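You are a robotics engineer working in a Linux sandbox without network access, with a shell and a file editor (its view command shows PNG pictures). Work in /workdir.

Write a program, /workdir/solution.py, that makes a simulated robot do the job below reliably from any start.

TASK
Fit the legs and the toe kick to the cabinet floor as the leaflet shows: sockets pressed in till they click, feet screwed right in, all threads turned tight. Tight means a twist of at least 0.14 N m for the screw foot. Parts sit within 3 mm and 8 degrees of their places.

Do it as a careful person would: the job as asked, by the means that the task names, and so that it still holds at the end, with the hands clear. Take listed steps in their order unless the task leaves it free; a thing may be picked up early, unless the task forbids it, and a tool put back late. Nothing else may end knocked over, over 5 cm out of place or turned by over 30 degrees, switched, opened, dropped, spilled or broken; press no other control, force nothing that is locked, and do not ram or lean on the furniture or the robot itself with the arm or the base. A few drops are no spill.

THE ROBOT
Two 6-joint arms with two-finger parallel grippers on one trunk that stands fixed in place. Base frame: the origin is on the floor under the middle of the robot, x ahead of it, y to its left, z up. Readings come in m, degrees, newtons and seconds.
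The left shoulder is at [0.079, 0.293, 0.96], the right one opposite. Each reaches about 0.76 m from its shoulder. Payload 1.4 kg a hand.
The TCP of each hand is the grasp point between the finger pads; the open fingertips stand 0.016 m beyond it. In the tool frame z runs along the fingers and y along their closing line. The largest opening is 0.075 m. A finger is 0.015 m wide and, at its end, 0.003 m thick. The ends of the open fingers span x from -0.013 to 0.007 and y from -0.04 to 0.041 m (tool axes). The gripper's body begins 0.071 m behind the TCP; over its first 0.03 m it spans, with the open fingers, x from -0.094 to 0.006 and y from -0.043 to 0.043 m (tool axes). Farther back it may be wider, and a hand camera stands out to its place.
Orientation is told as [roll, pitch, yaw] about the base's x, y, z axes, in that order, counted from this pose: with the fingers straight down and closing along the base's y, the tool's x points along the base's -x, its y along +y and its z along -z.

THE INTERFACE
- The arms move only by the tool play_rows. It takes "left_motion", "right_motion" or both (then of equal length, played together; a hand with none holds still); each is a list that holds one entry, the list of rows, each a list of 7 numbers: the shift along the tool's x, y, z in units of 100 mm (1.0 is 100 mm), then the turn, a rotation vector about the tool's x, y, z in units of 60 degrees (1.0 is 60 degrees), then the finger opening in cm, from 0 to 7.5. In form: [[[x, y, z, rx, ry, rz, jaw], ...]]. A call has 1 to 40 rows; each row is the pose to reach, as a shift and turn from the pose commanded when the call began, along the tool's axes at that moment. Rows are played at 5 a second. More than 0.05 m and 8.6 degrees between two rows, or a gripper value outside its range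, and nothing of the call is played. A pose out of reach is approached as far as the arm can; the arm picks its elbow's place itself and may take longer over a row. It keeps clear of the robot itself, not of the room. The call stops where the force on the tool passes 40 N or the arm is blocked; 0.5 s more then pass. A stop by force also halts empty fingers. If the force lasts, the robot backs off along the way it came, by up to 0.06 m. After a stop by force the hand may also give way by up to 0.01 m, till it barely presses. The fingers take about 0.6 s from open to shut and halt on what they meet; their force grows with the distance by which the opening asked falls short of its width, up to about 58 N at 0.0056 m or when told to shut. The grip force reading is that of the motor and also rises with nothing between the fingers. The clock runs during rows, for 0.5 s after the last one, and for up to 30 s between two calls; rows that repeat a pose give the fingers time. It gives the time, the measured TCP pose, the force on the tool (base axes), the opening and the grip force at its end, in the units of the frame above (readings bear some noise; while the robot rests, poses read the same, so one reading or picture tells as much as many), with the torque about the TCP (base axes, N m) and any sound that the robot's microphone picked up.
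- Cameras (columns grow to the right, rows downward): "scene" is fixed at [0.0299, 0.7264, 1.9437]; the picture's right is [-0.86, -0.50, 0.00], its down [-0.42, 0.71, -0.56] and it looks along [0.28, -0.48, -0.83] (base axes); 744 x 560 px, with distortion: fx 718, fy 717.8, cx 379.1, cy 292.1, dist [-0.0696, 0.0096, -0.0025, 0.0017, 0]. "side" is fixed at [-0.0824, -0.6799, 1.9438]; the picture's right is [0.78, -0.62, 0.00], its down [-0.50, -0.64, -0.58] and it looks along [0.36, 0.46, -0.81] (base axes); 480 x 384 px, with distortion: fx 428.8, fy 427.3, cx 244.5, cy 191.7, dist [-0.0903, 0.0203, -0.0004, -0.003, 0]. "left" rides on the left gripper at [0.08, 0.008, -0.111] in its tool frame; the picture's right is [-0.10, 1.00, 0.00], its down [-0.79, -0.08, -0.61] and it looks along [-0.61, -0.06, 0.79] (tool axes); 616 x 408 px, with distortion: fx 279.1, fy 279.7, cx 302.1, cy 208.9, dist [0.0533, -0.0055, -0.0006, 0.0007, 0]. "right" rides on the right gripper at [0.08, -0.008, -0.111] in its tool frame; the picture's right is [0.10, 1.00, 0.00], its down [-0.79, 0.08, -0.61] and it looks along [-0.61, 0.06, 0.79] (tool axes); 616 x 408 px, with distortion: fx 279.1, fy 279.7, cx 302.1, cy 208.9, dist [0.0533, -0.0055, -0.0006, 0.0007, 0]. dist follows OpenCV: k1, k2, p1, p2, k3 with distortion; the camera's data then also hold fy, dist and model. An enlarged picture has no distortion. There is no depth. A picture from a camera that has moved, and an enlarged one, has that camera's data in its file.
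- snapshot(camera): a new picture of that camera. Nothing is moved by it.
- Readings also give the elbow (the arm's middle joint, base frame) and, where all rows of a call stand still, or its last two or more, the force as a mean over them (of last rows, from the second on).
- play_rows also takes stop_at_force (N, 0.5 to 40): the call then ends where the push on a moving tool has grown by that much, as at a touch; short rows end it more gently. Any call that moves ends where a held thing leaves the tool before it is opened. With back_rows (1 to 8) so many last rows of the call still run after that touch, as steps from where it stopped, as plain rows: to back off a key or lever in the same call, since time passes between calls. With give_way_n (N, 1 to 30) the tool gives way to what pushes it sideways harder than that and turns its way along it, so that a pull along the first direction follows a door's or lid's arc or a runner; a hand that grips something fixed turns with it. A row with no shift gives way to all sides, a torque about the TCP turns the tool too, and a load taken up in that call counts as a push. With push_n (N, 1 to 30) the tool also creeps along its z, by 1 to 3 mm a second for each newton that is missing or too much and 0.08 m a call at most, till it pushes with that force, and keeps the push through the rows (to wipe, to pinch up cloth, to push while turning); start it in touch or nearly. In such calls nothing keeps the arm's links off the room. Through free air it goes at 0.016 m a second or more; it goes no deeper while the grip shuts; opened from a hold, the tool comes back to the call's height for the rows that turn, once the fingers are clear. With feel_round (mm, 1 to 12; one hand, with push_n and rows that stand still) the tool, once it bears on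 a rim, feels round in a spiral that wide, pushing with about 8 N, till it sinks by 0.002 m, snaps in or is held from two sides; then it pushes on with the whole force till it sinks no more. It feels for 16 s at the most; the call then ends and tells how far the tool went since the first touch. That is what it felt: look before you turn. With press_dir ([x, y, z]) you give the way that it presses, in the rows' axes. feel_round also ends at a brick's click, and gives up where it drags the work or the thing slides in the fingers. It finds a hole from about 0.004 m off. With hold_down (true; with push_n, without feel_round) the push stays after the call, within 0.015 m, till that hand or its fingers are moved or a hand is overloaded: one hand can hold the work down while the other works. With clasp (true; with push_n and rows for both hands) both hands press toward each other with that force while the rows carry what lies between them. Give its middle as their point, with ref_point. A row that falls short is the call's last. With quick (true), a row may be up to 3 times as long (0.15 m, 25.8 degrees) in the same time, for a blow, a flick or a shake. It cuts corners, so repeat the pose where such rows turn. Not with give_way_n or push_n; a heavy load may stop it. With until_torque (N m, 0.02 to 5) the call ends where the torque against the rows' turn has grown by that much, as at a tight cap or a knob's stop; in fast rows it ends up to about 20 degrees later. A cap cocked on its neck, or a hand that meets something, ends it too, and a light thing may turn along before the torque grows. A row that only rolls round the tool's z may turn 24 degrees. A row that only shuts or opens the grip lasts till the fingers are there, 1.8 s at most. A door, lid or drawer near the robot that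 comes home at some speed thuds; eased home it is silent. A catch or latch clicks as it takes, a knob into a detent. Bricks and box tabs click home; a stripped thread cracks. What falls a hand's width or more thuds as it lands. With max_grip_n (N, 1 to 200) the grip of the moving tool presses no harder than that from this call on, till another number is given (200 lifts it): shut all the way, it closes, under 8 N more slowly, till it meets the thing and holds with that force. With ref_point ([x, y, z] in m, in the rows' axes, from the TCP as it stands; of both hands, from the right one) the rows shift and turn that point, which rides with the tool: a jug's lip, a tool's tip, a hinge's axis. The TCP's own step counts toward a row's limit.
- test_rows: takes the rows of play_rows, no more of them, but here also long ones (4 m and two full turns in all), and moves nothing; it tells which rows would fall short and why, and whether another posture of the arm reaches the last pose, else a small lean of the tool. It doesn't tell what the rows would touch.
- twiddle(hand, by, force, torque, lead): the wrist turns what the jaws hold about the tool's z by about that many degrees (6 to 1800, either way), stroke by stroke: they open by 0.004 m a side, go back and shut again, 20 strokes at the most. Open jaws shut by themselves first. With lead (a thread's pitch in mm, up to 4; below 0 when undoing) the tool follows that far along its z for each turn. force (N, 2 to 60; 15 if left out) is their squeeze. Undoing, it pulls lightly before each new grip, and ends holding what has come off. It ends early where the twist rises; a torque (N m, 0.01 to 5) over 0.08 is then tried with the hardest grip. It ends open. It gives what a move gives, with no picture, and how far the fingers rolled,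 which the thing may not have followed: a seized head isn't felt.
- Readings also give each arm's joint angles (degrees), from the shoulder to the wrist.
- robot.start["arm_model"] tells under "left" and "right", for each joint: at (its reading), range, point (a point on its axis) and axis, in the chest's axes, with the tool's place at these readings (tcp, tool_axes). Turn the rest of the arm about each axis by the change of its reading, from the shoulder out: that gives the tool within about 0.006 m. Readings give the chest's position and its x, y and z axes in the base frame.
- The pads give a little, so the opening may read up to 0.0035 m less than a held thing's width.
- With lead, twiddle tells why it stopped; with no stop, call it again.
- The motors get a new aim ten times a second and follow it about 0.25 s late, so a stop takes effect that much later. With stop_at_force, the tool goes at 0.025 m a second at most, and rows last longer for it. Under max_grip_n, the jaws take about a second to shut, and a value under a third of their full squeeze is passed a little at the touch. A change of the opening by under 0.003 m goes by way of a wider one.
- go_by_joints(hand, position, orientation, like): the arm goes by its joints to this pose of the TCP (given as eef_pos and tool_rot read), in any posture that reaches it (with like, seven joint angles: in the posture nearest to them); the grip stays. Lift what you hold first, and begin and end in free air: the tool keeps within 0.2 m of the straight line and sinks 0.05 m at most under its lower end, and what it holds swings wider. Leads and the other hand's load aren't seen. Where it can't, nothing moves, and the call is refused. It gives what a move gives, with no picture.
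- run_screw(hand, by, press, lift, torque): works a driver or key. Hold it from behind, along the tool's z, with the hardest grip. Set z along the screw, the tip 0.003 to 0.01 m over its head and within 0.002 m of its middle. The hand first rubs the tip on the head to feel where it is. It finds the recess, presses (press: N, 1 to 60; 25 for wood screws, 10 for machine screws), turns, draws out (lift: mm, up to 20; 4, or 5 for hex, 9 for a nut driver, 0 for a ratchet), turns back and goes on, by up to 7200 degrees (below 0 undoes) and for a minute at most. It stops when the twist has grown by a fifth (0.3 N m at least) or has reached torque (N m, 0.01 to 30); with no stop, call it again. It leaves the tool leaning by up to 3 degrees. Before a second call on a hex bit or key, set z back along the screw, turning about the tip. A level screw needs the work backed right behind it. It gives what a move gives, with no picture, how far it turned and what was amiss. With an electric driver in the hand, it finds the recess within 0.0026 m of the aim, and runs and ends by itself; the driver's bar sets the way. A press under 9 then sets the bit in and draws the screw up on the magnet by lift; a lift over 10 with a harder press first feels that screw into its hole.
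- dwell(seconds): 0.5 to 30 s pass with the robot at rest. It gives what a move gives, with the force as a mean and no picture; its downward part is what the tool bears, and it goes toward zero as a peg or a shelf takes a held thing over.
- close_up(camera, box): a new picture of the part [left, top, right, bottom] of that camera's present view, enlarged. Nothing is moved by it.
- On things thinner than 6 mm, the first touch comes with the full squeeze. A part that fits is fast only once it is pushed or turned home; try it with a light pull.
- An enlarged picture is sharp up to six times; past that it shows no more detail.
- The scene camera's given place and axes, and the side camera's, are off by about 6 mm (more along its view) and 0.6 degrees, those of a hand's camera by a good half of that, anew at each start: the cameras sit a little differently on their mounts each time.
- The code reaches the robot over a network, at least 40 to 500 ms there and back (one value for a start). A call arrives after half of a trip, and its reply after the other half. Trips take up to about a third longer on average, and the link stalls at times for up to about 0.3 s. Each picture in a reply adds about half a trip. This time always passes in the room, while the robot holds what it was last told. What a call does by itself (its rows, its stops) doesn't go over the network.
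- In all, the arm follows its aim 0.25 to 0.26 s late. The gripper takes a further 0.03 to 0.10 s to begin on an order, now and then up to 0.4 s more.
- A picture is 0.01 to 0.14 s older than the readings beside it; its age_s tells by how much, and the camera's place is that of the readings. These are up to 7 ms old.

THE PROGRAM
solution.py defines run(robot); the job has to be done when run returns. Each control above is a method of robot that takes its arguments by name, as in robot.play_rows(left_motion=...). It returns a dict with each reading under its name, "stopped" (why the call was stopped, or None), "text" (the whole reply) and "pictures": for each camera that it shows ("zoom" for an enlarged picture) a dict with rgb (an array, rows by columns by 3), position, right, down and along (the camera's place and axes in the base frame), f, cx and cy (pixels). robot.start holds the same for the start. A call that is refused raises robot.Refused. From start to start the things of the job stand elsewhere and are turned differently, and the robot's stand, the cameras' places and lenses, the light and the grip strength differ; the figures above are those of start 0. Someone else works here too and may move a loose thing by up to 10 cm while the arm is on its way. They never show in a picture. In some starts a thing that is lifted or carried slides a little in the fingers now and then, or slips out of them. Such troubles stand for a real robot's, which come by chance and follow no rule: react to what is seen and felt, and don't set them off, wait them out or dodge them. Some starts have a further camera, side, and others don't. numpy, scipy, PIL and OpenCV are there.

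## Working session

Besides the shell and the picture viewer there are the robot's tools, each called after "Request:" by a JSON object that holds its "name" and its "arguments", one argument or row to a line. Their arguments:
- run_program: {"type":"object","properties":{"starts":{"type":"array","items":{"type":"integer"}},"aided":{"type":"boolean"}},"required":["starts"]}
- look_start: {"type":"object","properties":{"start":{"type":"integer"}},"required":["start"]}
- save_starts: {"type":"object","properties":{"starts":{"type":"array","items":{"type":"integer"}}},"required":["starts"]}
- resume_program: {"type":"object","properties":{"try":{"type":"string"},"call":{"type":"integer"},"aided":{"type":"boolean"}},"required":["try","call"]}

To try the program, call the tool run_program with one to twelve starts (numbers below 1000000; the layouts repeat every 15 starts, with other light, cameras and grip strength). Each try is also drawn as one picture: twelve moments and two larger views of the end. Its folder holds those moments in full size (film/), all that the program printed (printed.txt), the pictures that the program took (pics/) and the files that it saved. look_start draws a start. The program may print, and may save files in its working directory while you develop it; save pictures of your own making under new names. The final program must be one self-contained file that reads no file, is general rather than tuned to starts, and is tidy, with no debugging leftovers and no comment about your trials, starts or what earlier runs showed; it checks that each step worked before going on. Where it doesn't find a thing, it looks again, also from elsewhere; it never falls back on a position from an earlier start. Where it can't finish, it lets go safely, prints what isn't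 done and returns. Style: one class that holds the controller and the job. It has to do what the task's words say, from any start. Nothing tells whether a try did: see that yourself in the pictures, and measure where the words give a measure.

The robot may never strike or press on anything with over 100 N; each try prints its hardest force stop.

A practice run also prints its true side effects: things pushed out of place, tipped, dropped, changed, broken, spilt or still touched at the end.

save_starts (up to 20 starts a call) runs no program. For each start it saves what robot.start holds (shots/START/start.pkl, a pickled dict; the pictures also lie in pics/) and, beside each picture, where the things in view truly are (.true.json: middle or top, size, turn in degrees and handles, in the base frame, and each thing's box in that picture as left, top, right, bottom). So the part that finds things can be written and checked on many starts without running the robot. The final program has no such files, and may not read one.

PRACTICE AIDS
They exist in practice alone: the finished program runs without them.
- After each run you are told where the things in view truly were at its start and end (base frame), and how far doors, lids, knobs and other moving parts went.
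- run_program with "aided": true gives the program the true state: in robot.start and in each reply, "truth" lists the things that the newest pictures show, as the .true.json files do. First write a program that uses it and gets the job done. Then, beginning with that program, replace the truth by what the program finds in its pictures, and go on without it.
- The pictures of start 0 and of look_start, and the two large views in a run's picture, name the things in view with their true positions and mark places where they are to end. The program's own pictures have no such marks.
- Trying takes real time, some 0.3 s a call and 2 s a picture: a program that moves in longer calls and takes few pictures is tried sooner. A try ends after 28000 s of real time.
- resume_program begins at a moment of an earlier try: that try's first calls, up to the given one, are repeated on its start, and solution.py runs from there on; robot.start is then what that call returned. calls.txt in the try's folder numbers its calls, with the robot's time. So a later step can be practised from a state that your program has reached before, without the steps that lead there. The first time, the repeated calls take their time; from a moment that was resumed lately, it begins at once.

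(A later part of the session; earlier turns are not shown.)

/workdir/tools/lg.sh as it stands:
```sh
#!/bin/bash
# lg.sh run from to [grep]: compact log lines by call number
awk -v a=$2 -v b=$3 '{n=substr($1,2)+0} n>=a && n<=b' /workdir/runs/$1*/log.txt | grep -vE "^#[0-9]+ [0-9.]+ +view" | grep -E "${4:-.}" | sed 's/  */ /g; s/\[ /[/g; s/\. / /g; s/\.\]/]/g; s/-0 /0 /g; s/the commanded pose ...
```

```bash
cd /workdir; cat src/j_control.py
```

```text
class CabinetFitter:
    """The controller of both arms, and the job. A step that goes wrong raises RuntimeError."""

    def __init__(self, robot):
        self.robot = robot
        self.reading = robot.start
        self.clicked = False
        self.lenses = {name: make_view(picture) for name, picture in robot.start["pictures"].items()}
        self.stands = {name: shift(z=-BENCH_HEIGHT) @ lens.pose for name, lens in self.lenses.items() if name not in HANDS}
        self.arms = [self.make_arm(hand) for hand in HANDS]
        self.fixtures = {"bench": (BENCH, np.eye(4))}
        self.loose = []
        self.fitted = {}  # by the kind's name and the leg
        self.tight = set()
        self.kick_hung, self.hangings, self.drags = False, 0, 0
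        self.doubts = []  # places where a close look didn't find what a survey had
        self.floor_seen = None
        self.framed = self.ready = self.surveyed = False
        self.setbacks = 0
        self.random = np.random.default_rng(0)

    # ------------------------------------------------------------------------------------------ controller

    def make_arm(self, hand):
        """aim is where the joints should be, trail how far they stay behind an order, sent the last order."""
        links = arm_links(self.reading["arm_model"][hand], np.array(self.reading["chest position"]))
        read = self.read_pose(hand)
        joints = backward(links, read)[0]
        return SimpleNamespace(
            name=hand, links=links, stand=shift(z=-BENCH_HEIGHT), errors=np.zeros_like(ERROR_SPREAD), sightings=[],
            mount=inverse(read) @ self.lenses[hand].pose, joints=joints, aim=joints, sent=joints, trail=np.zeros(6),
            play=np.zeros(6), gap=OPEN, load=None, park=joints)

    def read_pose(self, hand):
        axes = Rotation.from_euler("xyz", self.reading[f"{hand}_tool_rot"], degrees=True).as_matrix()
        return rigid(axes @ FINGERS_DOWN, self.reading[f"{hand}_eef_pos"])

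    def note_joints(self, arm, joints):
        arm.play = np.clip(arm.play + (joints - arm.joints) / (0.15 * DEG), -1, 1)
        arm.joints = joints

    def call(self, control, **arguments):
        """Calls a control that moves; tells why it stopped or fell short, or None."""
        self.reading = getattr(self.robot, control)(**arguments)
        self.clicked |= "snap" in str(self.reading.get("heard"))
        for arm in self.arms:
            self.note_joints(arm, backward(arm.links, self.read_pose(arm.name))[0])
        return self.reading["stopped"] or next((key for key in self.reading if "out of reach" in key), None)

    def pose(self, arm):
        return true_pose(arm, arm.joints, arm.play)

    def load_pose(self, arm):
        return self.pose(arm) @ arm.load.grip

    def slab(self):
        arm = max(self.arms, key=lambda one: len(one.sightings))
        return SLAB, true_stand(arm, arm.errors) @ rigid(place=-hand_offset(arm.errors))

    def width(self, arm):
        return self.reading[f"{arm.name}_finger_gap"]

    def row_lengths(self, arm, path):
        """The steps of a path of joint angles as shares of what one row may take."""
        poses = forward(arm.links, path)
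        steps = to_twist(inverse(poses[:-1]) @ poses[1:])
        return np.max([np.linalg.norm(steps[:, :3], axis=1) / (45 * MM), np.linalg.norm(steps[:, 3:], axis=1) / (7.8 * DEG),
                       np.abs(np.diff(path, axis=0)).max(1) / (12 * DEG)], 0)

    def play(self, arm, path, **options):
        """Plays a path of joint angles, one row each, in as few calls as may be. Tells why it stopped, or None."""
        corners = np.vstack([arm.sent, np.clip(path + arm.trail, *(arm.links.limits + (0.3 * DEG, -0.3 * DEG)).T)])
        parts = np.ceil(self.row_lengths(arm, corners) / (2.9 if options.get("quick") else 1.04) + 1e-6).astype(int)
        orders = np.vstack([np.linspace(a, b, count + 1)[1:] for a, b, count in zip(corners, corners[1:], parts)])
        for part in np.split(orders, range(40, len(orders), 40)):
            twists = to_twist(inverse(forward(arm.links, arm.sent)) @ forward(arm.links, part))
            rows = np.c_[twists[:, :3] * 10, twists[:, 3:] / (60 * DEG), np.full(len(part), arm.gap * 100)]
            start = arm.sent
            for joints in part:
                moved = np.abs(joints - start) > 1.5 * DEG
                arm.play, start = np.where(moved, np.sign(joints - start), arm.play), np.where(moved, joints, start)
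            arm.joints = np.where(start == arm.sent, arm.joints, start - arm.play * DEG)
            stopped = self.call("play_rows", **{f"{arm.name}_motion": [rows.round(6).tolist()]}, **options)
            arm.aim, arm.sent = part[-1] - arm.trail, part[-1]
            if stopped:
                arm.aim, arm.sent, arm.trail = arm.joints, arm.joints, np.zeros(6)
                return stopped
        return None

    def follow(self, arm, path, **options):
        """Plays a path that nothing should stop, and comes to rest."""
        stopped = self.play(arm, np.vstack([path, path[-1]]), **options)
        if stopped:
            raise RuntimeError(f"the {arm.name} arm was stopped: {stopped}")

    def rows_along(self, arm, corners, speed=1.0):
        """Joint angles, a row apart, along straight lines in joint space through the corners."""
        fine = through(corners, DEG)
        cost = np.r_[0, np.cumsum(self.row_lengths(arm, fine) / speed + 1e-9)]
        pace = np.ones(int(np.ceil(cost[-1])) + (cost[-1] > 1))
        pace[[0, -1]] = 0.5
        marks = np.cumsum(pace) / pace.sum() * cost[-1]
        return np.stack([np.interp(marks, cost, column) for column in fine.T], 1)

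    def move(self, arm, pose, speed=0.6):
        """Takes the TCP along a straight line to a pose, as far as that lies within reach."""
        start = true_pose(arm, arm.aim)
        line, room = joints_for(arm, blend(start, pose, np.linspace(0, 1, 2 + int(apart(start, pose) / (5 * MM)))))
        within = np.logical_and.accumulate(room > min(room[0], 0) - 2 * DEG)
        self.follow(arm, self.rows_along(arm, [arm.aim, *line[within]], speed))

    def travel(self, arm, joints, blind=False):
        """Takes an arm round everything to some joint angles; blind, also round things that aren't known yet."""
        for other in self.arms:
            if other is not arm and not np.array_equal(joints, arm.park):
                self.park(other, blind)
        balls = hand_balls(arm, self.width(arm) if arm.load else max(self.width(arm), arm.gap))
        balls = np.vstack([balls, load_balls(arm.load)]) if arm.load else balls
        bodies = self.bodies() + [(BENCH, shift(z=0.1))] * blind + [self.slab()] * bool(arm.load)
        route = find_route(arm, arm.aim, joints, balls, bodies)
        if route is None:
            raise RuntimeError(f"there is no clear way for the {arm.name} arm")
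        arm.trail = self.leaning(arm, UP * (KICK_WEIGHT if arm.load and arm.load.kind.large else 0), self.pose(arm)[:3, 3])
        self.follow(arm, np.vstack([self.rows_along(arm, stretch, 0.8 if arm.load else 1.0) for stretch in route]))

    def choose_parks(self, middle):
        """Picks for each arm a posture beside the robot in which it hides little of the bench from the fixed cameras."""
        points = lattice((-200, 300), (-500, 500), (30, 30), 50)[:, :3]
        weights = np.where((np.abs(points[:, :2]) < 0.21).all(1), 4, 1) / len(points)
        for arm in self.arms:
            parks = [np.array([np.sign(arm.links.base[1]) * swivel, -12, 112, 70, 0, 0]) * DEG for swivel in (62, 85, 110, 135)]
            costs = [sum(weights @ hidden(points + middle, camera[:3, 3], shape.solids, pose) for camera in self.stands.values())
                     for shape, pose in (robot_shape(arm, joints) for joints in parks)]
            arm.park = parks[np.argmin(costs + 0.03 * np.arange(4) + self.random.uniform(0, 0.1 * self.setbacks, 4))]

    def parked(self, arm):
        return np.abs(arm.aim - arm.park).max() < 3 * DEG

    def park(self, arm, blind=False):
        if not self.parked(arm):
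            self.travel(arm, arm.park, blind)

    def renew_order(self, arm):
        """Orders the present aim outright: rows count from the last order, which a stop leaves uncertain."""
        pose = forward(arm.links, arm.aim)
        angles = Rotation.from_matrix(pose[:3, :3] @ FINGERS_DOWN).as_euler("xyz", degrees=True)
        self.call("go_by_joints", hand=arm.name, position=pose[:3, 3].tolist(), orientation=angles.tolist(),
                  like=list(self.reading[f"{arm.name}_joint angles"]))
        arm.sent, arm.trail = arm.aim, np.zeros(6)

    def trim(self, arm, share=1.0):
        """Takes up how far the joints stand from their aim in free air, for the next orders."""
        arm.trail = arm.trail + share * (arm.aim - arm.joints)

    def settle(self, arm, within, tries=2):
        """Works off the joints' friction until the TCP stands where it is aimed. Tells how far off it stays."""
        for _ in range(tries):
            if apart(self.pose(arm), true_pose(arm, arm.aim)) > within:
                self.trim(arm, 0.8)
                self.play(arm, arm.aim[None])
        return apart(self.pose(arm), true_pose(arm, arm.aim))

    def leaning(self, arm, force, point, torque=(0.0, 0.0, 0.0)):
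        """How far the joints' aim has to lie ahead of them so that the hand bears on a point with this force."""
        lever = point - self.pose(arm)[:3, 3]
        load = np.r_[force @ arm.stand[:3, :3], (torque + np.cross(lever, force)) @ arm.stand[:3, :3]]
        return load @ jacobian(arm.links, arm.joints) / STIFFNESS

    def set_gap(self, arm, gap, **options):
        arm.gap = min(gap, OPEN)
        self.play(arm, (arm.sent - arm.trail)[None], **options)

    # --------------------------------------------------------------------------------------------- cameras

    def camera_pose(self, name):
        if name in self.stands:
            return self.stands[name]
        arm = self.arms[HANDS.index(name)]
        return self.pose(arm) @ arm.mount @ from_twist(arm.errors[MOUNT])

    def photo(self, name, points=None, margin=0.15):
        """A picture with the best known pose of its camera; enlarged about the points where some are given."""
        lens = self.lenses[name]
        if points is None:
            picture = self.robot.snapshot(camera=name)["pictures"][name]
        else:
            pixels = np.clip(project(lens, points, self.camera_pose(name)), 0, lens.size - 1)
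            share = np.clip(((pixels.max(0) - pixels.min(0)) / lens.size).max() * (1 + 2 * margin), 1 / 6, 1)
            half = lens.size * share / 2
            middle = np.clip((pixels.max(0) + pixels.min(0)) / 2, half, lens.size - half)
            window = [int(round(value)) for value in (*(middle - half), *(middle + half))]
            picture = self.robot.close_up(camera=name, box=window)["pictures"]["zoom"]
        view = make_view(picture)
        view.name = name
        if name in HANDS:
            arm = self.arms[HANDS.index(name)]
            self.note_joints(arm, backward(arm.links, view.pose @ inverse(arm.mount))[0])
        view.pose, view.screens = self.camera_pose(name), self.camera_screens(name)
        return view

    def camera_screens(self, name):
        """What stands in a camera's way, other than the things of the job."""
        screens = [self.fixtures["leaflet"]] if "leaflet" in self.fixtures else []
        for arm in self.arms:
            screens += [robot_shape(arm, arm.joints, arm.name != name), *gripper_screens(self.pose(arm), self.width(arm))]
        return screens

    def spot_floor(self, views):
        """The pose of the floor by the pattern of its holes in some views of one fixed camera, or None."""
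        spots = np.vstack([on_plane(view.pose, rays(view, dark_spots(view, view.focal[0] * 9 * MM)), FLOOR_TOP) for view in views])
        return match_pattern(spots[np.hypot(spots[:, 0], spots[:, 1]) < 0.9])

    def sight_floor(self, name, guess):
        """Measures a fixed camera's pose by the holes of a floor that lies about at a guess; None if too few show."""
        view = self.photo(name, carry(guess, HOLES), 0.3)
        floor = self.spot_floor([view])
        floor = floor if floor is not None and apart(floor, guess) < 60 * MM else guess
        width = view.focal[0] * 8 * MM / apart(view.pose, floor)
        fit = pose_from_holes(view, dark_spots(view, width), inverse(floor) @ view.pose, np.r_[[12 * MM] * 3, [1 * DEG] * 3], 2 * width)
        return SimpleNamespace(floor=floor, **vars(fit)) if fit and fit.count >= 6 else None

    def find_floor(self):
        """Finds the cabinet floor by its holes in the fixed cameras, and refers all cameras and arms to it."""
        tiles = [carry(shift(0.25, y), TILE) for y in (-0.3, 0.0, 0.3)]
        for areas, name in itertools.product(([None], tiles), self.stands):
            guess = self.spot_floor([self.photo(name, area, 0) for area in areas])
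            fits = {other: self.sight_floor(other, guess) for other in self.stands if guess is not None}
            fits = {other: fit for other, fit in fits.items() if fit}
            if any(fit.count > len(HOLES) / 2 + 2 for fit in fits.values()):
                floors = [fit.floor for fit in fits.values()]
                self.stands, self.framed = {other: fit.pose for other, fit in fits.items()}, True
                for arm in self.arms:
                    arm.stand = inverse(blend(floors[0], floors[-1], 0.5)) @ arm.stand
                return
        raise RuntimeError("the cabinet floor wasn't found")

    def learn(self, arm, fit):
        """Adds a measured pose of the hand's camera to what is known of the arm's errors."""
        slack = np.diag(np.r_[[0.35 * MM] * 3, [0.07 * DEG] * 3] ** 2)
        weight = np.linalg.cholesky(np.linalg.inv(fit.covariance + slack)).T
        arm.sightings.append((arm.joints, arm.play, inverse(fit.pose), weight))
        joints, play, seen, weights = (np.array(column) for column in zip(*arm.sightings))

        def misses(scaled):
            errors = scaled * ERROR_SPREAD
            cameras = true_pose(arm, joints, play, errors) @ arm.mount @ from_twist(errors[MOUNT])
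            return np.r_[(weights @ to_twist(seen @ cameras)[..., None]).ravel(), scaled]

        arm.errors = least_squares(misses, arm.errors / ERROR_SPREAD, loss="soft_l1", f_scale=2.0, max_nfev=12).x * ERROR_SPREAD

    def sight_holes(self, arm):
        """Measures the pose of a hand's camera by the floor's holes, if it sees enough of them."""
        view = self.photo(arm.name)
        spots = dark_spots(view, view.focal[0] * 8 * MM / max(view.pose[2, 3] - FLOOR_TOP, 0.1))
        fit = None
        if len(arm.sightings) > 2:
            fit = pose_from_holes(view, spots, view.pose, np.r_[[5 * MM] * 3, [1 * DEG] * 3], view.focal[0] * 1.5 * DEG)
        if (fit is None or fit.count < 8) and len(spots) >= 8:
            fit = search_holes(view, spots, self.pose(arm))
        if fit and fit.count >= 6:
            self.learn(arm, fit)

    def calibrate(self, arm):
        """Learns an arm's errors from looks at the floor in different postures; more of them where some fail."""
        base, arm.sightings, arm.errors = carry(arm.stand, [arm.links.base])[0], [], np.zeros_like(ERROR_SPREAD)
        for number, (turn, pitch, back, height) in enumerate(CALIBRATION):
            if number >= 7 and len(arm.sightings) >= 6:
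                break
            yaw = np.arctan2(-base[1], -base[0]) + turn * DEG
            place = np.array([-back * np.cos(yaw), -back * np.sin(yaw), height])
            steps = np.arange(-0.15, 0.25, 0.01)
            poses = tool_pose(place + np.outer(steps, np.r_[unit(base[:2] - place[:2]), 0]), yaw, pitch * DEG)
            costs = pose_costs(arm, poses, OPEN, [(LEAFLET_ROOM, shift(x=-20 * MM) @ self.fixtures["leaflet"][1])], 0)
            if np.isfinite(costs).any():
                try:
                    self.travel(arm, joints_for(arm, poses[(costs + 25 * np.abs(steps)).argmin()])[0], blind=True)
                except RuntimeError:
                    self.renew_order(arm)
                self.sight_holes(arm)
```

```bash
cd /workdir; W=170 tools/lg.sh 023_start106 170 250 'fit|STEP|RESULT|GRASP|tap<feel_in 3|bear' | cut -c1-150
```

```text
#170 258.2 GRASP left tube [-71 439 55] pitch 20 joints [14 4 142 13 -5 -18]
#176 265.1 fit33 regard_load<fetch TUBE v[57] moved [-0.5 0.2 0.4 0.1 0.1 -0.1] at [-73.2 438.6 41.8 0.6 0.6 63.9] score 0.83 n 79
#178 270.7 fit34 regard_load<take_aim TUBE v[58] moved [0.7 -0.2 -0.1 -0.1 -0.7 -1.2] at [76.2 123.4 72.2 0.2 -0.8 -0.6] score 0.71 n 79
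#178 270.7 fit35 take_aim<deliver SOCKET v[58] moved [-0.7 0.1 -0.1 0 0 -0.3] at [74.3 120.1 8.9 0 0 -0.3] score 0.61 n 176
#180 274.1 l tap<feel_in 3 load [72.6 121.3 43.9] off [6.1 -3.9 14.2 -1.3 -1.9 -0.2] F [-6.5 3.8 2.8] T [0.07 -0.02 0.06] gap 32.6 60.0
#182 276.8 l tap<feel_in 3 load [73.7 120.5 43.9] off [6.6 -4.4 15.3 -1.2 -1.9 -0.1] F [1.1 -0.5 7 ] T [0.14 0.09 0.02] gap 32.6 59.8
#184 279.5 l tap<feel_in 3 load [73.9 119.1 43.7] off [5.8 -5 15.1 -1.3 -2 -0.1] F [-6.2 2 3.6] T [-0.1 0.02 0.06] gap 32.6 60.0
#186 282.2 l tap<feel_in 3 load [74.2 119 43.7] off [5.2 -5.5 15.1 -1.4 -2.1 0 ] F [-5.3 2.7 3.9] T [-0.07 -0.02 -0.07] gap 32.6 59.8
#188 285.0 l tap<feel_in 3 load [75.1 120.2 43.7] off [6 -4.9 15.3 -1.5 -1.9 -0.1] F [-1 0 6.2] T [0.03 0.09 0.02] gap 32.6 60.0
#190 287.7 l tap<feel_in 3 load [76.5 120.5 44.5] off [7.3 -5.5 16 -1.6 -2.2 0 ] F [2 -0.9 7.6] T [0.08 0.04 -0.01] gap 32.6 60.0
#192 290.4 l tap<feel_in 3 load [75 122.2 44.3] off [6.6 -4.7 15.8 -1.4 -2.3 -0.2] F [1.9 -1.8 6.5] T [0.1 0.03 0.03] gap 32.6 60.1
#194 293.1 l tap<feel_in 3 load [76.2 120.6 44.1] off [7.1 -3.6 15.6 -1.3 -2.2 -0.2] F [1.8 -0.5 6.1] T [0.05 0.04 0 ] gap 32.6 60.1
#196 295.8 l tap<feel_in 3 load [75.2 120 44 ] off [6.5 -3.7 15.5 -1.2 -2.1 0 ] F [0.8 -0.5 7.3] T [0.09 0.01 -0.03] gap 32.6 60.4
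#198 298.7 l tap<feel_in 3 load [75.8 118.8 43.8] off [7 -3.9 15.3 -1.2 -2 0.1] F [-1.6 1.4 8.1] T [0.1 -0.09 -0.01] gap 32.6 60.5
#200 301.4 l tap<feel_in 3 load [71.3 120.1 44.1] off [5.6 -3.7 15.5 -1.1 -1.8 0 ] F [6.2 -4 3.1] T [0.11 0.03 -0.03] gap 32.6 59.7
#202 304.1 l tap<feel_in 3 load [73.4 119.8 43.9] off [6 -5.2 15.3 -1.4 -2 0.1] F [0.2 -0.2 4.6] T [0.09 0.13 0.01] gap 32.6 60.2
#204 306.9 l tap<feel_in 3 load [74.9 121 44.4] off [6.9 -4.8 15.8 -1.5 -2.1 0 ] F [3.4 -1.7 6 ] T [0.12 0.08 0.04] gap 32.6 60.2
#206 309.7 l tap<feel_in 3 load [74.2 121.2 44.5] off [6.9 -5 15.8 -1.5 -2.1 0 ] F [5.1 -3.5 5.7] T [0.19 0.08 0 ] gap 32.6 60.0
#208 312.4 l tap<feel_in 3 load [74.1 119.5 43.6] off [6.6 -3.4 15.1 -1.3 -1.7 -0.1] F [-2.2 2.1 6.7] T [0.11 0.03 0.01] gap 32.6 60.1
#208 312.4 RESULT feel_in False
#211 315.0 fit36 regard_load<take_aim TUBE v[59] moved [-0.1 0.1 0.1 0.1 0 0.9] at [71.5 121.6 65.5 0.5 0.8 1 ] score 0.76 n 79
#211 315.0 fit37 take_aim<deliver SOCKET v[59] moved [0.4 0.6 -0.1 0 0 -0.2] at [75.4 120.6 8.9 0 0 -0.2] score 0.63 n 165
#213 318.2 l tap<feel_in 3 load [73.4 122.7 44.2] off [6 -3.4 14.6 -1 -2 -0.1] F [1.2 -1.2 4.9] T [0.1 0.04 0.01] gap 32.6 59.9
#215 320.9 l tap<feel_in 3 load [75.2 120.5 44.2] off [6.4 -4.4 15.4 -1.3 -2.3 -0.1] F [4.2 -1.5 7.1] T [0.15 0.08 -0.01] gap 32.6 59.6
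#217 323.7 l tap<feel_in 3 load [75 120.1 44.3] off [6.1 -4.8 15.4 -1.3 -1.7 -0.3] F [2.8 -2.4 8 ] T [0.16 0.16 0.07] gap 32.6 59.7
#219 326.4 l tap<feel_in 3 load [77.2 120 43.8] off [7.3 -5.3 15 -1.4 -2.1 -0.1] F [1.4 -1.5 7.4] T [0.06 0.05 0.01] gap 32.6 60.2
#221 329.1 l tap<feel_in 3 load [76.2 120.6 44.4] off [7.1 -5.6 15.5 -1.4 -2.2 -0.1] F [5.4 -4.2 4.3] T [0.09 0.06 -0.02] gap 32.6 59.7
#223 331.8 l tap<feel_in 3 load [74.9 122.5 44.1] off [6.8 -4.7 15.2 -1.2 -1.9 0 ] F [-1 0.3 6.6] T [0.13 0.07 0.02] gap 32.6 60.2
#225 334.6 l tap<feel_in 3 load [74.5 121.8 44.3] off [7.5 -4.2 15.4 -1.2 -2 0.1] F [0.3 -1.3 5.1] T [0.06 0.05 -0.03] gap 32.6 59.9
#227 337.3 l tap<feel_in 3 load [75.3 121.1 44.5] off [7 -2.7 15.6 -1.3 -2 0.1] F [4.9 -4 4.7] T [0.17 0.13 0.07] gap 32.6 60.1
#229 340.1 l tap<feel_in 3 load [75 119.5 44.3] off [6.7 -3.4 15.4 -1.2 -1.8 0 ] F [2.9 -0.9 7.7] T [0.09 0.1 0.02] gap 32.6 60.3
#231 343.2 l tap<feel_in 3 load [73 120.2 43.9] off [6.1 -4 14.9 -1.1 -2.1 0 ] F [-4.6 2.7 4.5] T [0.02 -0.05 -0.09] gap 32.6 59.8
#233 346.0 l tap<feel_in 3 load [75.2 120.4 44.3] off [5.5 -5 15.4 -1.1 -2 0.1] F [2.3 -0.7 6.2] T [0.1 0.04 0.04] gap 32.6 59.7
#235 348.7 l tap<feel_in 3 load [75.4 122 44.2] off [5.4 -4.2 15.4 -1 -1.7 -0.1] F [-2 0.6 4.9] T [0.08 0.02 -0.02] gap 32.6 59.7
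#237 351.4 l tap<feel_in 3 load [77 119.3 44.1] off [6.3 -3.8 15.4 -1.3 -2 -0.1] F [-4.7 3.3 2.7] T [-0.11 -0.05 0.04] gap 32.6 60.5
#239 354.2 l tap<feel_in 3 load [77.2 121 44 ] off [6.5 -4.2 15.2 -1.4 -1.7 0.1] F [1.1 -1.6 6.9] T [0.06 0.06 0.03] gap 32.6 60.0
#241 356.9 l tap<feel_in 3 load [76.4 119.5 44.5] off [6.7 -3.1 15.8 -1.4 -1.9 -0.1] F [3.5 -1.9 6.7] T [0.02 0.05 0 ] gap 32.6 59.5
#241 356.9 RESULT feel_in False
#244 360.7 fit38 regard_load<set_down TUBE v[60] moved [-0.4 0.3 0 0.3 0.6 1 ] at [-2.4 1.8 63.7 0.3 1 -14 ] score 0.79 n 78
#247 365.8 l bear<set_down 3 load [0.8 1 16.8] off [5 -4.3 9.9 -1.2 -1.2 -0.1] F [-0.2 0.6 2.6] T [0.07 0.07 0.02] gap 32.6 59.8
```

```bash
cd /workdir; cat > /tmp/tube_taps.py <<'E'
import re,glob,sys
import numpy as np
K=sys.argv[1]; H={'TUBE':46,'SOCKET':18,'CLIP':115.5}[K]
for f in sorted(glob.glob('runs/02[23]_start*/log.txt')):
    lines=open(f).read().split('\n')
    cur=None; out=[]
    for l in lines:
        if 'regard_load<take_aim' in l:
            cur=[] if ' '+K+' ' in l else None
            if cur is not None:
                m=re.search(r'at \[([^\]]*)\]',l); held=np.array(m.group(1).split(),float) if m else None
        elif cur is not None and re.search(r'tap<feel_in\S* +3 ',l):
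            m=re.search(r'load \[([^\]]*)\]',l); cur.append(np.array(m.group(1).split(),float))
        elif cur is not None and 'RESULT feel_in' in l:
            c=np.array(cur)
            out.append(('T' if 'True' in l else 'F')+'%d'%len(c)+('(%.1f'%np.median(c[:-1,2]-H) if len(c)>1 else '(')+'>%.1f)'%(c[-1,2]-H))
            cur=None
    print(f.split('/')[1][4:],int(f.split('start')[1].split('/')[0])%15,' '.join(out))
E
python3 /tmp/tube_taps.py TUBE; python3 /tmp/tube_taps.py SOCKET;  python3 /tmp/tube_taps.py CLIP
```

```text
start60 0 T1(>-11.9) T1(>-6.3) T1(>-5.8) T1(>-4.5)
start63 3 T2(-2.1>-8.8) T2(-1.2>-12.5) T1(>-10.9) T1(>-5.3)
start66 6 T1(>-10.2) F15(-1.2>-1.7) F15(-1.2>-1.7) T1(>-14.7) T1(>-4.4) T1(>-11.2)
start67 7 T2(-1.2>-9.8) T1(>-6.9) T1(>-6.2) T2(-1.4>-6.8)
start70 10 T1(>-9.7) T1(>-12.2) T1(>-11.1) T1(>-7.1)
start73 13 T1(>-9.9) T1(>-8.1) T1(>-6.0) T1(>-5.7)
start74 14 
start79 4 T1(>-4.3) T1(>-10.8) T1(>-10.8) T1(>-11.5)
start83 8 T1(>-10.5) T2(-0.1>-8.8) T1(>-7.5) T1(>-11.5)
start84 9 F15(-1.6>-1.0) T2(-0.9>-4.2) T1(>-10.0) T1(>-7.3) T1(>-15.6)
start86 11 T1(>-11.4) T2(-0.8>-14.1) T1(>-10.9) T1(>-5.1)
start87 12 T1(>-4.8) T1(>-11.3) F15(-2.4>-1.8) T1(>-4.3) T1(>-10.0)
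start100 10 T1(>-8.9) T1(>-10.8) T1(>-10.7) T1(>-7.1)
start101 11 T1(>-9.9) T1(>-12.1) T1(>-10.4) T1(>-7.7)
start102 12 T1(>-13.3) T1(>-9.5) T1(>-7.2) T1(>-9.1)
start103 13 T1(>-7.3) T1(>-13.2) T1(>-9.2) T1(>-5.5)
start104 14 T2(-1.0>-12.6) T1(>-9.2) T1(>-10.3) F15(-0.1>0.0) F15(0.3>-0.5) F15(-1.4>-1.4) F15(-1.2>-0.9) T1(>-10.1)
start105 0 T1(>-11.8) T1(>-5.0) T1(>-13.4) T1(>-3.7)
start106 1 F15(-2.1>-2.4) F15(-1.8>-1.5) F15(-1.8>-1.8) F15(-1.9>-1.8) F15(-1.8>-1.8) F15(-1.9>-1.5) T1(>-9.8) T1(>-11.0) T4(-9.6>-12.8) T1(>-6.8)
start107 2 T1(>-9.2) T1(>-3.9) T1(>-4.4) F15(5.9>6.4) F15(6.3>5.9) F15(6.6>6.5) F15(7.0>6.5) F15(6.7>6.4) T1(>-8.3)
start109 4 T2(-1.1>-13.7) F15(-1.3>-2.2) F15(-2.5>-1.4) T1(>-9.3) T2(-1.2>-4.8) T1(>-7.5)
start112 7 T1(>-9.4) T1(>-5.1) T1(>-3.5) T1(>-6.8)
start113 8 T1(>-11.8) T1(>-14.9) T1(>-7.9) T1(>-9.2)
start114 9 T1(>-10.3) T1(>-9.0) F15(-1.8>-1.9) T2(-1.6>-4.3) T1(>-11.5)
start60 0 T2(-2.8>-7.5) T1(>-5.0) T1(>-4.0) T1(>-4.9)
start63 3 T1(>-3.5) T2(-1.9>-5.7) T1(>-4.8) T1(>-4.0)
start66 6 T1(>-5.3) T1(>-2.0) T1(>-4.1) T2(-1.9>-4.5) T1(>-3.8)
start67 7 T1(>-4.2) T2(-1.6>-4.0) T1(>-3.5) T3(-1.2>-3.7)
start70 10 T1(>-3.6) T1(>-4.1) T1(>-3.9) T1(>-4.0)
start73 13 T1(>-4.4) T1(>-3.8) T1(>-5.4) T1(>-3.8)
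start74 14 T1(>-3.0)
start79 4 T1(>-3.8) T2(-0.6>-3.8) T1(>-4.1) T1(>-3.8)
start83 8 T2(-1.7>-4.0) T1(>-3.7) T2(-1.3>-4.4) T1(>-3.3)
start84 9 T2(-0.5>-2.7) T3(-1.4>-3.9) T1(>-4.4) T1(>-3.1)
start86 11 T1(>-3.3) T1(>-3.9) T1(>-3.9) T1(>-4.0)
start87 12 T1(>-4.2) T1(>-4.7) T2(-0.9>-3.7) T2(-1.8>-4.6)
start100 10 T1(>-3.0) T1(>-3.7) T1(>-4.1) T1(>-4.2)
start101 11 T1(>-4.7) T1(>-3.8) T1(>-3.8) T1(>-3.9)
start102 12 T1(>-3.3) T2(-4.2>-8.1) T1(>-3.1) T1(>-2.7)
start103 13 T1(>-2.1) T1(>-4.9) T1(>-4.3) T2(-1.2>-5.0) T1(>-3.8)
start104 14 T1(>-4.8) T1(>-3.1) T1(>-4.0) T1(>-4.3)
start105 0 T1(>-4.3) T2(-0.3>-3.0) T2(-2.0>-4.1) T3(-2.2>-4.6)
start106 1 T2(-1.7>-5.6) T1(>-2.2) T1(>-4.9) T1(>-2.1) T1(>-4.4)
start107 2 T1(>-2.1) T1(>-3.9) T1(>-3.7) T1(>-4.0) T1(>-3.8) T1(>-3.6) T1(>-4.0) T1(>-4.3) T1(>-5.2) T1(>-4.4) T1(>-4.4) T1(>-3.5)
start109 4 T1(>-4.3) T1(>-4.3) T1(>-4.8) T1(>-4.3)
start112 7 T1(>-3.5) T1(>-2.7) T1(>-2.7) T1(>-2.8) T1(>-2.8) T1(>-2.9) T1(>-3.8) T1(>-4.1) T1(>-5.4)
start113 8 T1(>-3.4) T1(>-3.1) T1(>-3.1) T1(>-4.0)
start114 9 T2(-1.2>-4.4) T1(>-3.7) T1(>-4.8) T1(>-3.8)
start60 0 T2(1.3>-6.4) T1(>-15.9)
start63 3 T2(0.2>-13.1) T1(>-9.9)
start66 6 T1(>-8.4) T1(>-9.8) T1(>-8.6)
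start67 7 T2(0.1>-10.5) T14(-0.4>-10.0)
start70 10 F15(0.7>1.0) T1(>-7.3) T1(>-12.4)
start73 13 T1(>-7.4) T1(>-9.0)
start74 14 
start79 4 T1(>-12.3) T1(>-14.2)
start83 8 T1(>-7.9) T2(0.8>-7.4)
start84 9 T1(>-10.3) T1(>-14.5)
start86 11 T1(>-12.1) T1(>-13.1)
start87 12 T1(>-11.8) T1(>-11.5)
start100 10 T1(>-8.3) T1(>-11.9)
start101 11 T1(>-12.7) T1(>-13.9)
start102 12 T1(>-10.3) T7(0.0>-10.9)
start103 13 T1(>-8.4) T1(>-10.6)
start104 14 T1(>-9.3) T1(>-13.7)
start105 0 T1(>-12.7) T2(2.4>-12.3)
start106 1 T2(4.6>-9.9) T2(0.2>-5.8) T1(>-13.7)
start107 2 T6(0.6>-7.7) T1(>-9.6)
start109 4 T1(>-10.1) T1(>-12.0)
start112 7 T1(>-12.2) T4(0.1>-7.8)
start113 8 T1(>-8.3) T1(>-11.2)
start114 9 T1(>-10.5) T1(>-11.0)
```

```bash
cd /workdir; ls runs/023_start106; W=170 tools/lg.sh 023_start106 160 385 'fit.*TUBE|STEP|RESULT feel|GRASP' | cut -c1-150; cat dev/common.py
```

```text
calls.txt
film
film.png
fits.pkl
log.txt
pics
printed.txt
solution.py
start.pkl
states.pkl
views.pkl
#162 244.5 RESULT feel_in True
#166 247.8 STEP 4 x tube real 784 cpu 74
#169 256.6 fit32 refit<look_closely TUBE v[56] moved [-0.5 1.9 0.5 0.3 0.1 4.1] at [-71.2 438.8 -0.2 0.2 0 64.1] score 0.86 n 110
#170 258.2 GRASP left tube [-71 439 55] pitch 20 joints [14 4 142 13 -5 -18]
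#176 265.1 fit33 regard_load<fetch TUBE v[57] moved [-0.5 0.2 0.4 0.1 0.1 -0.1] at [-73.2 438.6 41.8 0.6 0.6 63.9] score 0.83 n 79
#178 270.7 fit34 regard_load<take_aim TUBE v[58] moved [0.7 -0.2 -0.1 -0.1 -0.7 -1.2] at [76.2 123.4 72.2 0.2 -0.8 -0.6] score 0.71 n 79
#208 312.4 RESULT feel_in False
#211 315.0 fit36 regard_load<take_aim TUBE v[59] moved [-0.1 0.1 0.1 0.1 0 0.9] at [71.5 121.6 65.5 0.5 0.8 1 ] score 0.76 n 79
#241 356.9 RESULT feel_in False
#244 360.7 fit38 regard_load<set_down TUBE v[60] moved [-0.4 0.3 0 0.3 0.6 1 ] at [-2.4 1.8 63.7 0.3 1 -14 ] score 0.79 n 78
#251 369.5 fit39 refit<look_closely TUBE v[61] moved [0.7 -0.9 -0.2 0 0 -2.3] at [1.5 0.1 17.8 0 0.1 -17.3] score 0.87 n 109
#251 369.5 STEP 4 x tube real 1047 cpu 80
#253 373.0 fit40 refit<look_closely TUBE v[62] moved [-0.5 -0.4 -0.3 -0.1 0.1 -15.7] at [1 -0.3 17.5 0 0.1 -33 ] score 0.88 n 110
#254 374.6 GRASP left tube [1 0 72] pitch 20 joints [-48 46 75 37 2 1]
#260 381.3 fit41 regard_load<fetch TUBE v[63] moved [-0.5 0.3 -0.1 0 0 -0.1] at [-1.7 1.4 54.3 0.4 0.8 -33 ] score 0.83 n 80
#262 384.2 fit42 regard_load<take_aim TUBE v[64] moved [0.2 -0.2 0.1 -0.1 -0.6 0 ] at [71.4 119.1 67.6 0.1 0 -0.6] score 0.76 n 79
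#292 425.9 RESULT feel_in False
#295 428.6 fit44 regard_load<take_aim TUBE v[65] moved [-0.1 0 0.1 -0.1 0 -1.3] at [72.9 122.6 67.9 0.4 0.7 -1.2] score 0.73 n 80
#325 470.1 RESULT feel_in False
#328 476.0 fit46 regard_load<set_down TUBE v[66] moved [-0.4 -0.2 -0.1 -0.4 0.7 0.3] at [150.5 404.6 49.5 0.1 0.7 30.3] score 0.86 n 79
#335 484.7 fit47 refit<look_closely TUBE v[67] moved [0.5 0.3 0.1 0.2 0.1 -3.1] at [150 405.6 0.1 0.2 0.1 26.9] score 0.87 n 109
#335 484.7 STEP 4 x tube real 1319 cpu 85
#337 488.5 fit48 refit<look_closely TUBE v[68] moved [0.4 -0.5 -0.1 0 0.1 -1 ] at [150.5 405.2 0 0.2 0.1 25.9] score 0.84 n 110
#338 489.9 GRASP left tube [151 405 55] pitch 20 joints [5 44 82 32 5 10]
#344 496.4 fit49 regard_load<fetch TUBE v[69] moved [-0.3 -0.6 0.1 -0.1 -0.3 -0.4] at [148.2 404.6 37 0.1 0.8 25.6] score 0.78 n 81
#346 501.2 fit50 regard_load<take_aim TUBE v[70] moved [0.2 0.3 0.1 0.3 -0.4 -1.7] at [73.7 119.3 71.7 0.1 -0.1 -1.8] score 0.75 n 82
#376 542.9 RESULT feel_in False
#379 545.4 fit52 regard_load<take_aim TUBE v[71] moved [-0.1 0 0 0 0 -0.5] at [72.6 122.3 65.6 0.6 0.7 -0.3] score 0.73 n 82


import pickle, time, os, glob, sys, traceback
np.set_printoptions(precision=2, suppress=True, linewidth=250)
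def mmdeg(t): return (np.asarray(t) * np.r_[[1000] * 3, [1 / DEG] * 3]).round(1)
SHARED = {**{n: v for n, v in globals().items() if isinstance(v, SimpleNamespace)}, **{'kind ' + n: k for n, k in KINDS.items()}}
def shape_name(shape): return next((n for n, v in SHARED.items() if v is shape), '?')
class Saver(pickle.Pickler):
    def persistent_id(s, o): return next((n for n, v in SHARED.items() if v is o), None) if isinstance(o, SimpleNamespace) else None
class Loader(pickle.Unpickler):
    def persistent_load(s, n): return SHARED[n]
class Counted:
    def __init__(s, robot): s.__dict__.update(r=robot, n=0)
    def __getattr__(s, k):
        a = getattr(s.r, k)
        if k in ('start', 'Refused'): return a
        def f(**kw): s.__dict__['n'] += 1; return a(**kw)
        return f
DEV = None
_fit_shape = fit_shape
def fit_shape(views, shape, guess, spread, screens=(), starts=4):
    fit = _fit_shape(views, shape, guess, spread, screens, starts)
    who = sys._getframe(1); names = []
    while who and len(names) < 3:
        if not who.f_code.co_name.startswith('<') and who.f_code.co_name != 'wrapped': names.append(who.f_code.co_name)
        who = who.f_back
    if DEV and names[0] not in ('search_view', 'check_open_legs', 'find_leaflet') and 'survey' not in names[:2] and 'rating' not in names and 'search_views' not in names:
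        DEV.fits += 1
        d = None if not fit else mmdeg(np.r_[fit.pose[:3, 3] - guess[:3, 3], to_twist(fit.pose @ inverse(guess))[3:]])
        DEV.say(f'  fit{DEV.fits} {names[0]}<{names[1]} {shape_name(shape)} v{[v.number for v in views]}', *(() if not fit else ('moved', d, 'at', mmdeg(to_twist(fit.pose)), 'score %.2f n %d' % (fit.score, fit.count))))
        Saver(DEV.fitfile).dump(dict(n=DEV.fits, who=names, shape=shape, guess=guess, spread=spread, screens=list(screens), starts=starts, views=[v.number for v in views], fit=fit)); DEV.fitfile.flush()
    return fit
class Dev(CabinetFitter):
    KEEP = ('stands', 'arms', 'fixtures', 'loose', 'fitted', 'tight', 'kick_hung', 'hangings', 'drags', 'doubts', 'floor_seen', 'surveyed', 'setbacks', 'random', 'ready', 'framed')
    def __init__(s, robot):
        global DEV
        DEV = s; s.logfile = open('log.txt', 'w'); s.fitfile = open('fits.pkl', 'wb'); s.viewfile = open('views.pkl', 'wb'); s.statefile = open('states.pkl', 'wb')
        s.fits = s.nviews = 0; s.t0 = time.time(); s.active = None
        super().__init__(Counted(robot))
    def say(s, *a): print('#%d %.1f' % (s.robot.n, s.reading['time_s']), *a, file=s.logfile, flush=True)
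    def photo(s, name, *a, **k):
        v = super().photo(name, *a, **k); s.nviews += 1; v.number = s.nviews
        d = {k: x for k, x in vars(v).items() if k not in ('rgb', 'blurs')}; d['jpg'] = cv2.imencode('.jpg', v.rgb, [cv2.IMWRITE_JPEG_QUALITY, 96, cv2.IMWRITE_JPEG_SAMPLING_FACTOR, cv2.IMWRITE_JPEG_SAMPLING_FACTOR_444])[1]; d['time'] = s.reading['time_s']
        Saver(s.viewfile).dump(d); s.viewfile.flush(); s.say(f'  view{v.number} {name}'); return v
    def call(s, control, **a):
        r = super().call(control, **a); s.last = (control, a, r)
        if control != 'play_rows': s.tell(s.arms[HANDS.index(a['hand'])])
        return r
    def play(s, arm, path, **o):
        r = super().play(arm, path, **o); s.tell(arm); return r
    def tell(s, arm):
        control, a, r = s.last; h = arm.name; R = s.reading
        extra = {k: R[k] for k in R if not k.startswith(('left', 'right', 'chest', 'stop')) and k not in ('text', 'pictures', 'time_s', 'truth')}
        who = sys._getframe(2); names = []
        while who and len(names) < 2:
            if who.f_code.co_name not in ('follow', 'play', 'wrapped', 'call'): names.append(who.f_code.co_name)
            who = who.f_back
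        P = s.load_pose(arm) if arm.load else s.pose(arm); A = true_pose(arm, arm.aim)
        s.say('   ', h[0], '<'.join(names), len(a.get(h + '_motion', [[]])[0]), 'load' if arm.load else 'tcp', (P[:3, 3] * 1000).round(1), 'off', mmdeg(np.r_[s.pose(arm)[:3, 3] - A[:3, 3], to_twist(s.pose(arm) @ inverse(A))[3:]]),
              'F', np.array(R[h + '_force']), 'T', np.array(R[h + '_torque']), 'gap %.1f' % (s.width(arm) * 1000), R[h + '_finger_force'], 'q', (arm.joints / DEG).round().astype(int), 'e', ((arm.sent - arm.joints) / DEG).round(2), *([f'!! {r} {extra}'] if r or extra else []))
    def save(s):
        Saver(s.statefile).dump((s.robot.n, {k: getattr(s, k) for k in s.KEEP if hasattr(s, k)})); s.statefile.flush()
    def next_step(s):
        s.save(); s.say('STEP', s.still_to_do()[0], 'real %.0f cpu %.0f' % (time.time() - s.t0, time.process_time()))
        super().next_step()
    def survey(s):
        s.save(); super().survey()
        s.say('SURVEY', [(t.kind.name, *(middle_of(t) * 1000).round().astype(int).tolist(), round(lean(t.pose) / DEG)) for t in s.loose], 'fitted', list(s.fitted), 'leaflet', mmdeg(to_twist(s.fixtures['leaflet'][1])))
    def calibrate(s, arm):
        super().calibrate(arm); e = arm.errors
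        s.say('CALIB', arm.name, len(arm.sightings), 'zeros', e[ZEROS] / DEG, 'offset', hand_offset(e) * 1000, 'stand', mmdeg(e[STAND]), 'mount', mmdeg(e[MOUNT]))
    def drag_floor(s, way):
        s.say('GRASP drag', (way * 1000).round()); super().drag_floor(way)
    def refer_to(s, floor):
        s.say('RESULT floor moved', mmdeg(to_twist(floor))); super().refer_to(floor)
    def draw_nearer(s, nip):
        s.say('GRASP nip', nip.arm.name, nip.part.kind.name, (middle_of(nip.part) * 1000).round(), 'pitch %.0f' % (180 - lean(nip.hand) / DEG), 'joints', (joints_for(nip.arm, nip.hand)[0] / DEG).round(), 'way', (nip.way * 1000).round())
        super().draw_nearer(nip)
    def close_on(s, arm, thing, hand):
        s.say('GRASP', arm.name, thing.kind.name, (middle_of(thing) * 1000).round(), 'pitch %.0f' % (180 - lean(hand) / DEG), 'joints', (joints_for(arm, hand)[0] / DEG).round())
        super().close_on(arm, thing, hand)
def noted(name):
    plain = getattr(Dev, name)
    def wrapped(s, *a, **k):
        try: r = plain(s, *a, **k)
        except Exception as e:
            if not hasattr(e, 'told'): e.told = True; s.say('TROUBLE in', name, repr(e), [f.name + ':%d' % f.lineno for f in traceback.extract_tb(e.__traceback__) if f.name != 'wrapped'])
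            raise
        if name in ('feel_in', 'push_home', 'tighten', 'slide_kick', 'tap'): s.say('RESULT' if name != 'tap' else '  tap', name, (r * 1000).round(1) if name == 'tap' else mmdeg(to_twist(r)) if np.ndim(r) else r)
        return r
    setattr(Dev, name, wrapped)
for _n in 'feel_in push_home tighten slide_kick tap next_step survey prepare let_go'.split(): noted(_n)
def unpickled(fn):
    f = open(fn, 'rb')
    while True:
        try: yield Loader(f).load()
        except EOFError: return
def resumed(robot, run, call):
    """the fitter as it was at this call of an earlier try"""
    n = int(run.split('start')[1]); now = robot.start; robot.start = pickle.load(open(f'/workdir/shots/{n % 15}/start.pkl', 'rb')) if not os.path.exists(f'/workdir/runs/{run}/start.pkl') else pickle.load(open(f'/workdir/runs/{run}/start.pkl', 'rb'))
    s = Dev(robot); s.reading = now; s.robot.__dict__['n'] = call
    vars(s).update([state for k, state in unpickled(f'/workdir/runs/{run}/states.pkl') if k == call][-1]); return s
```

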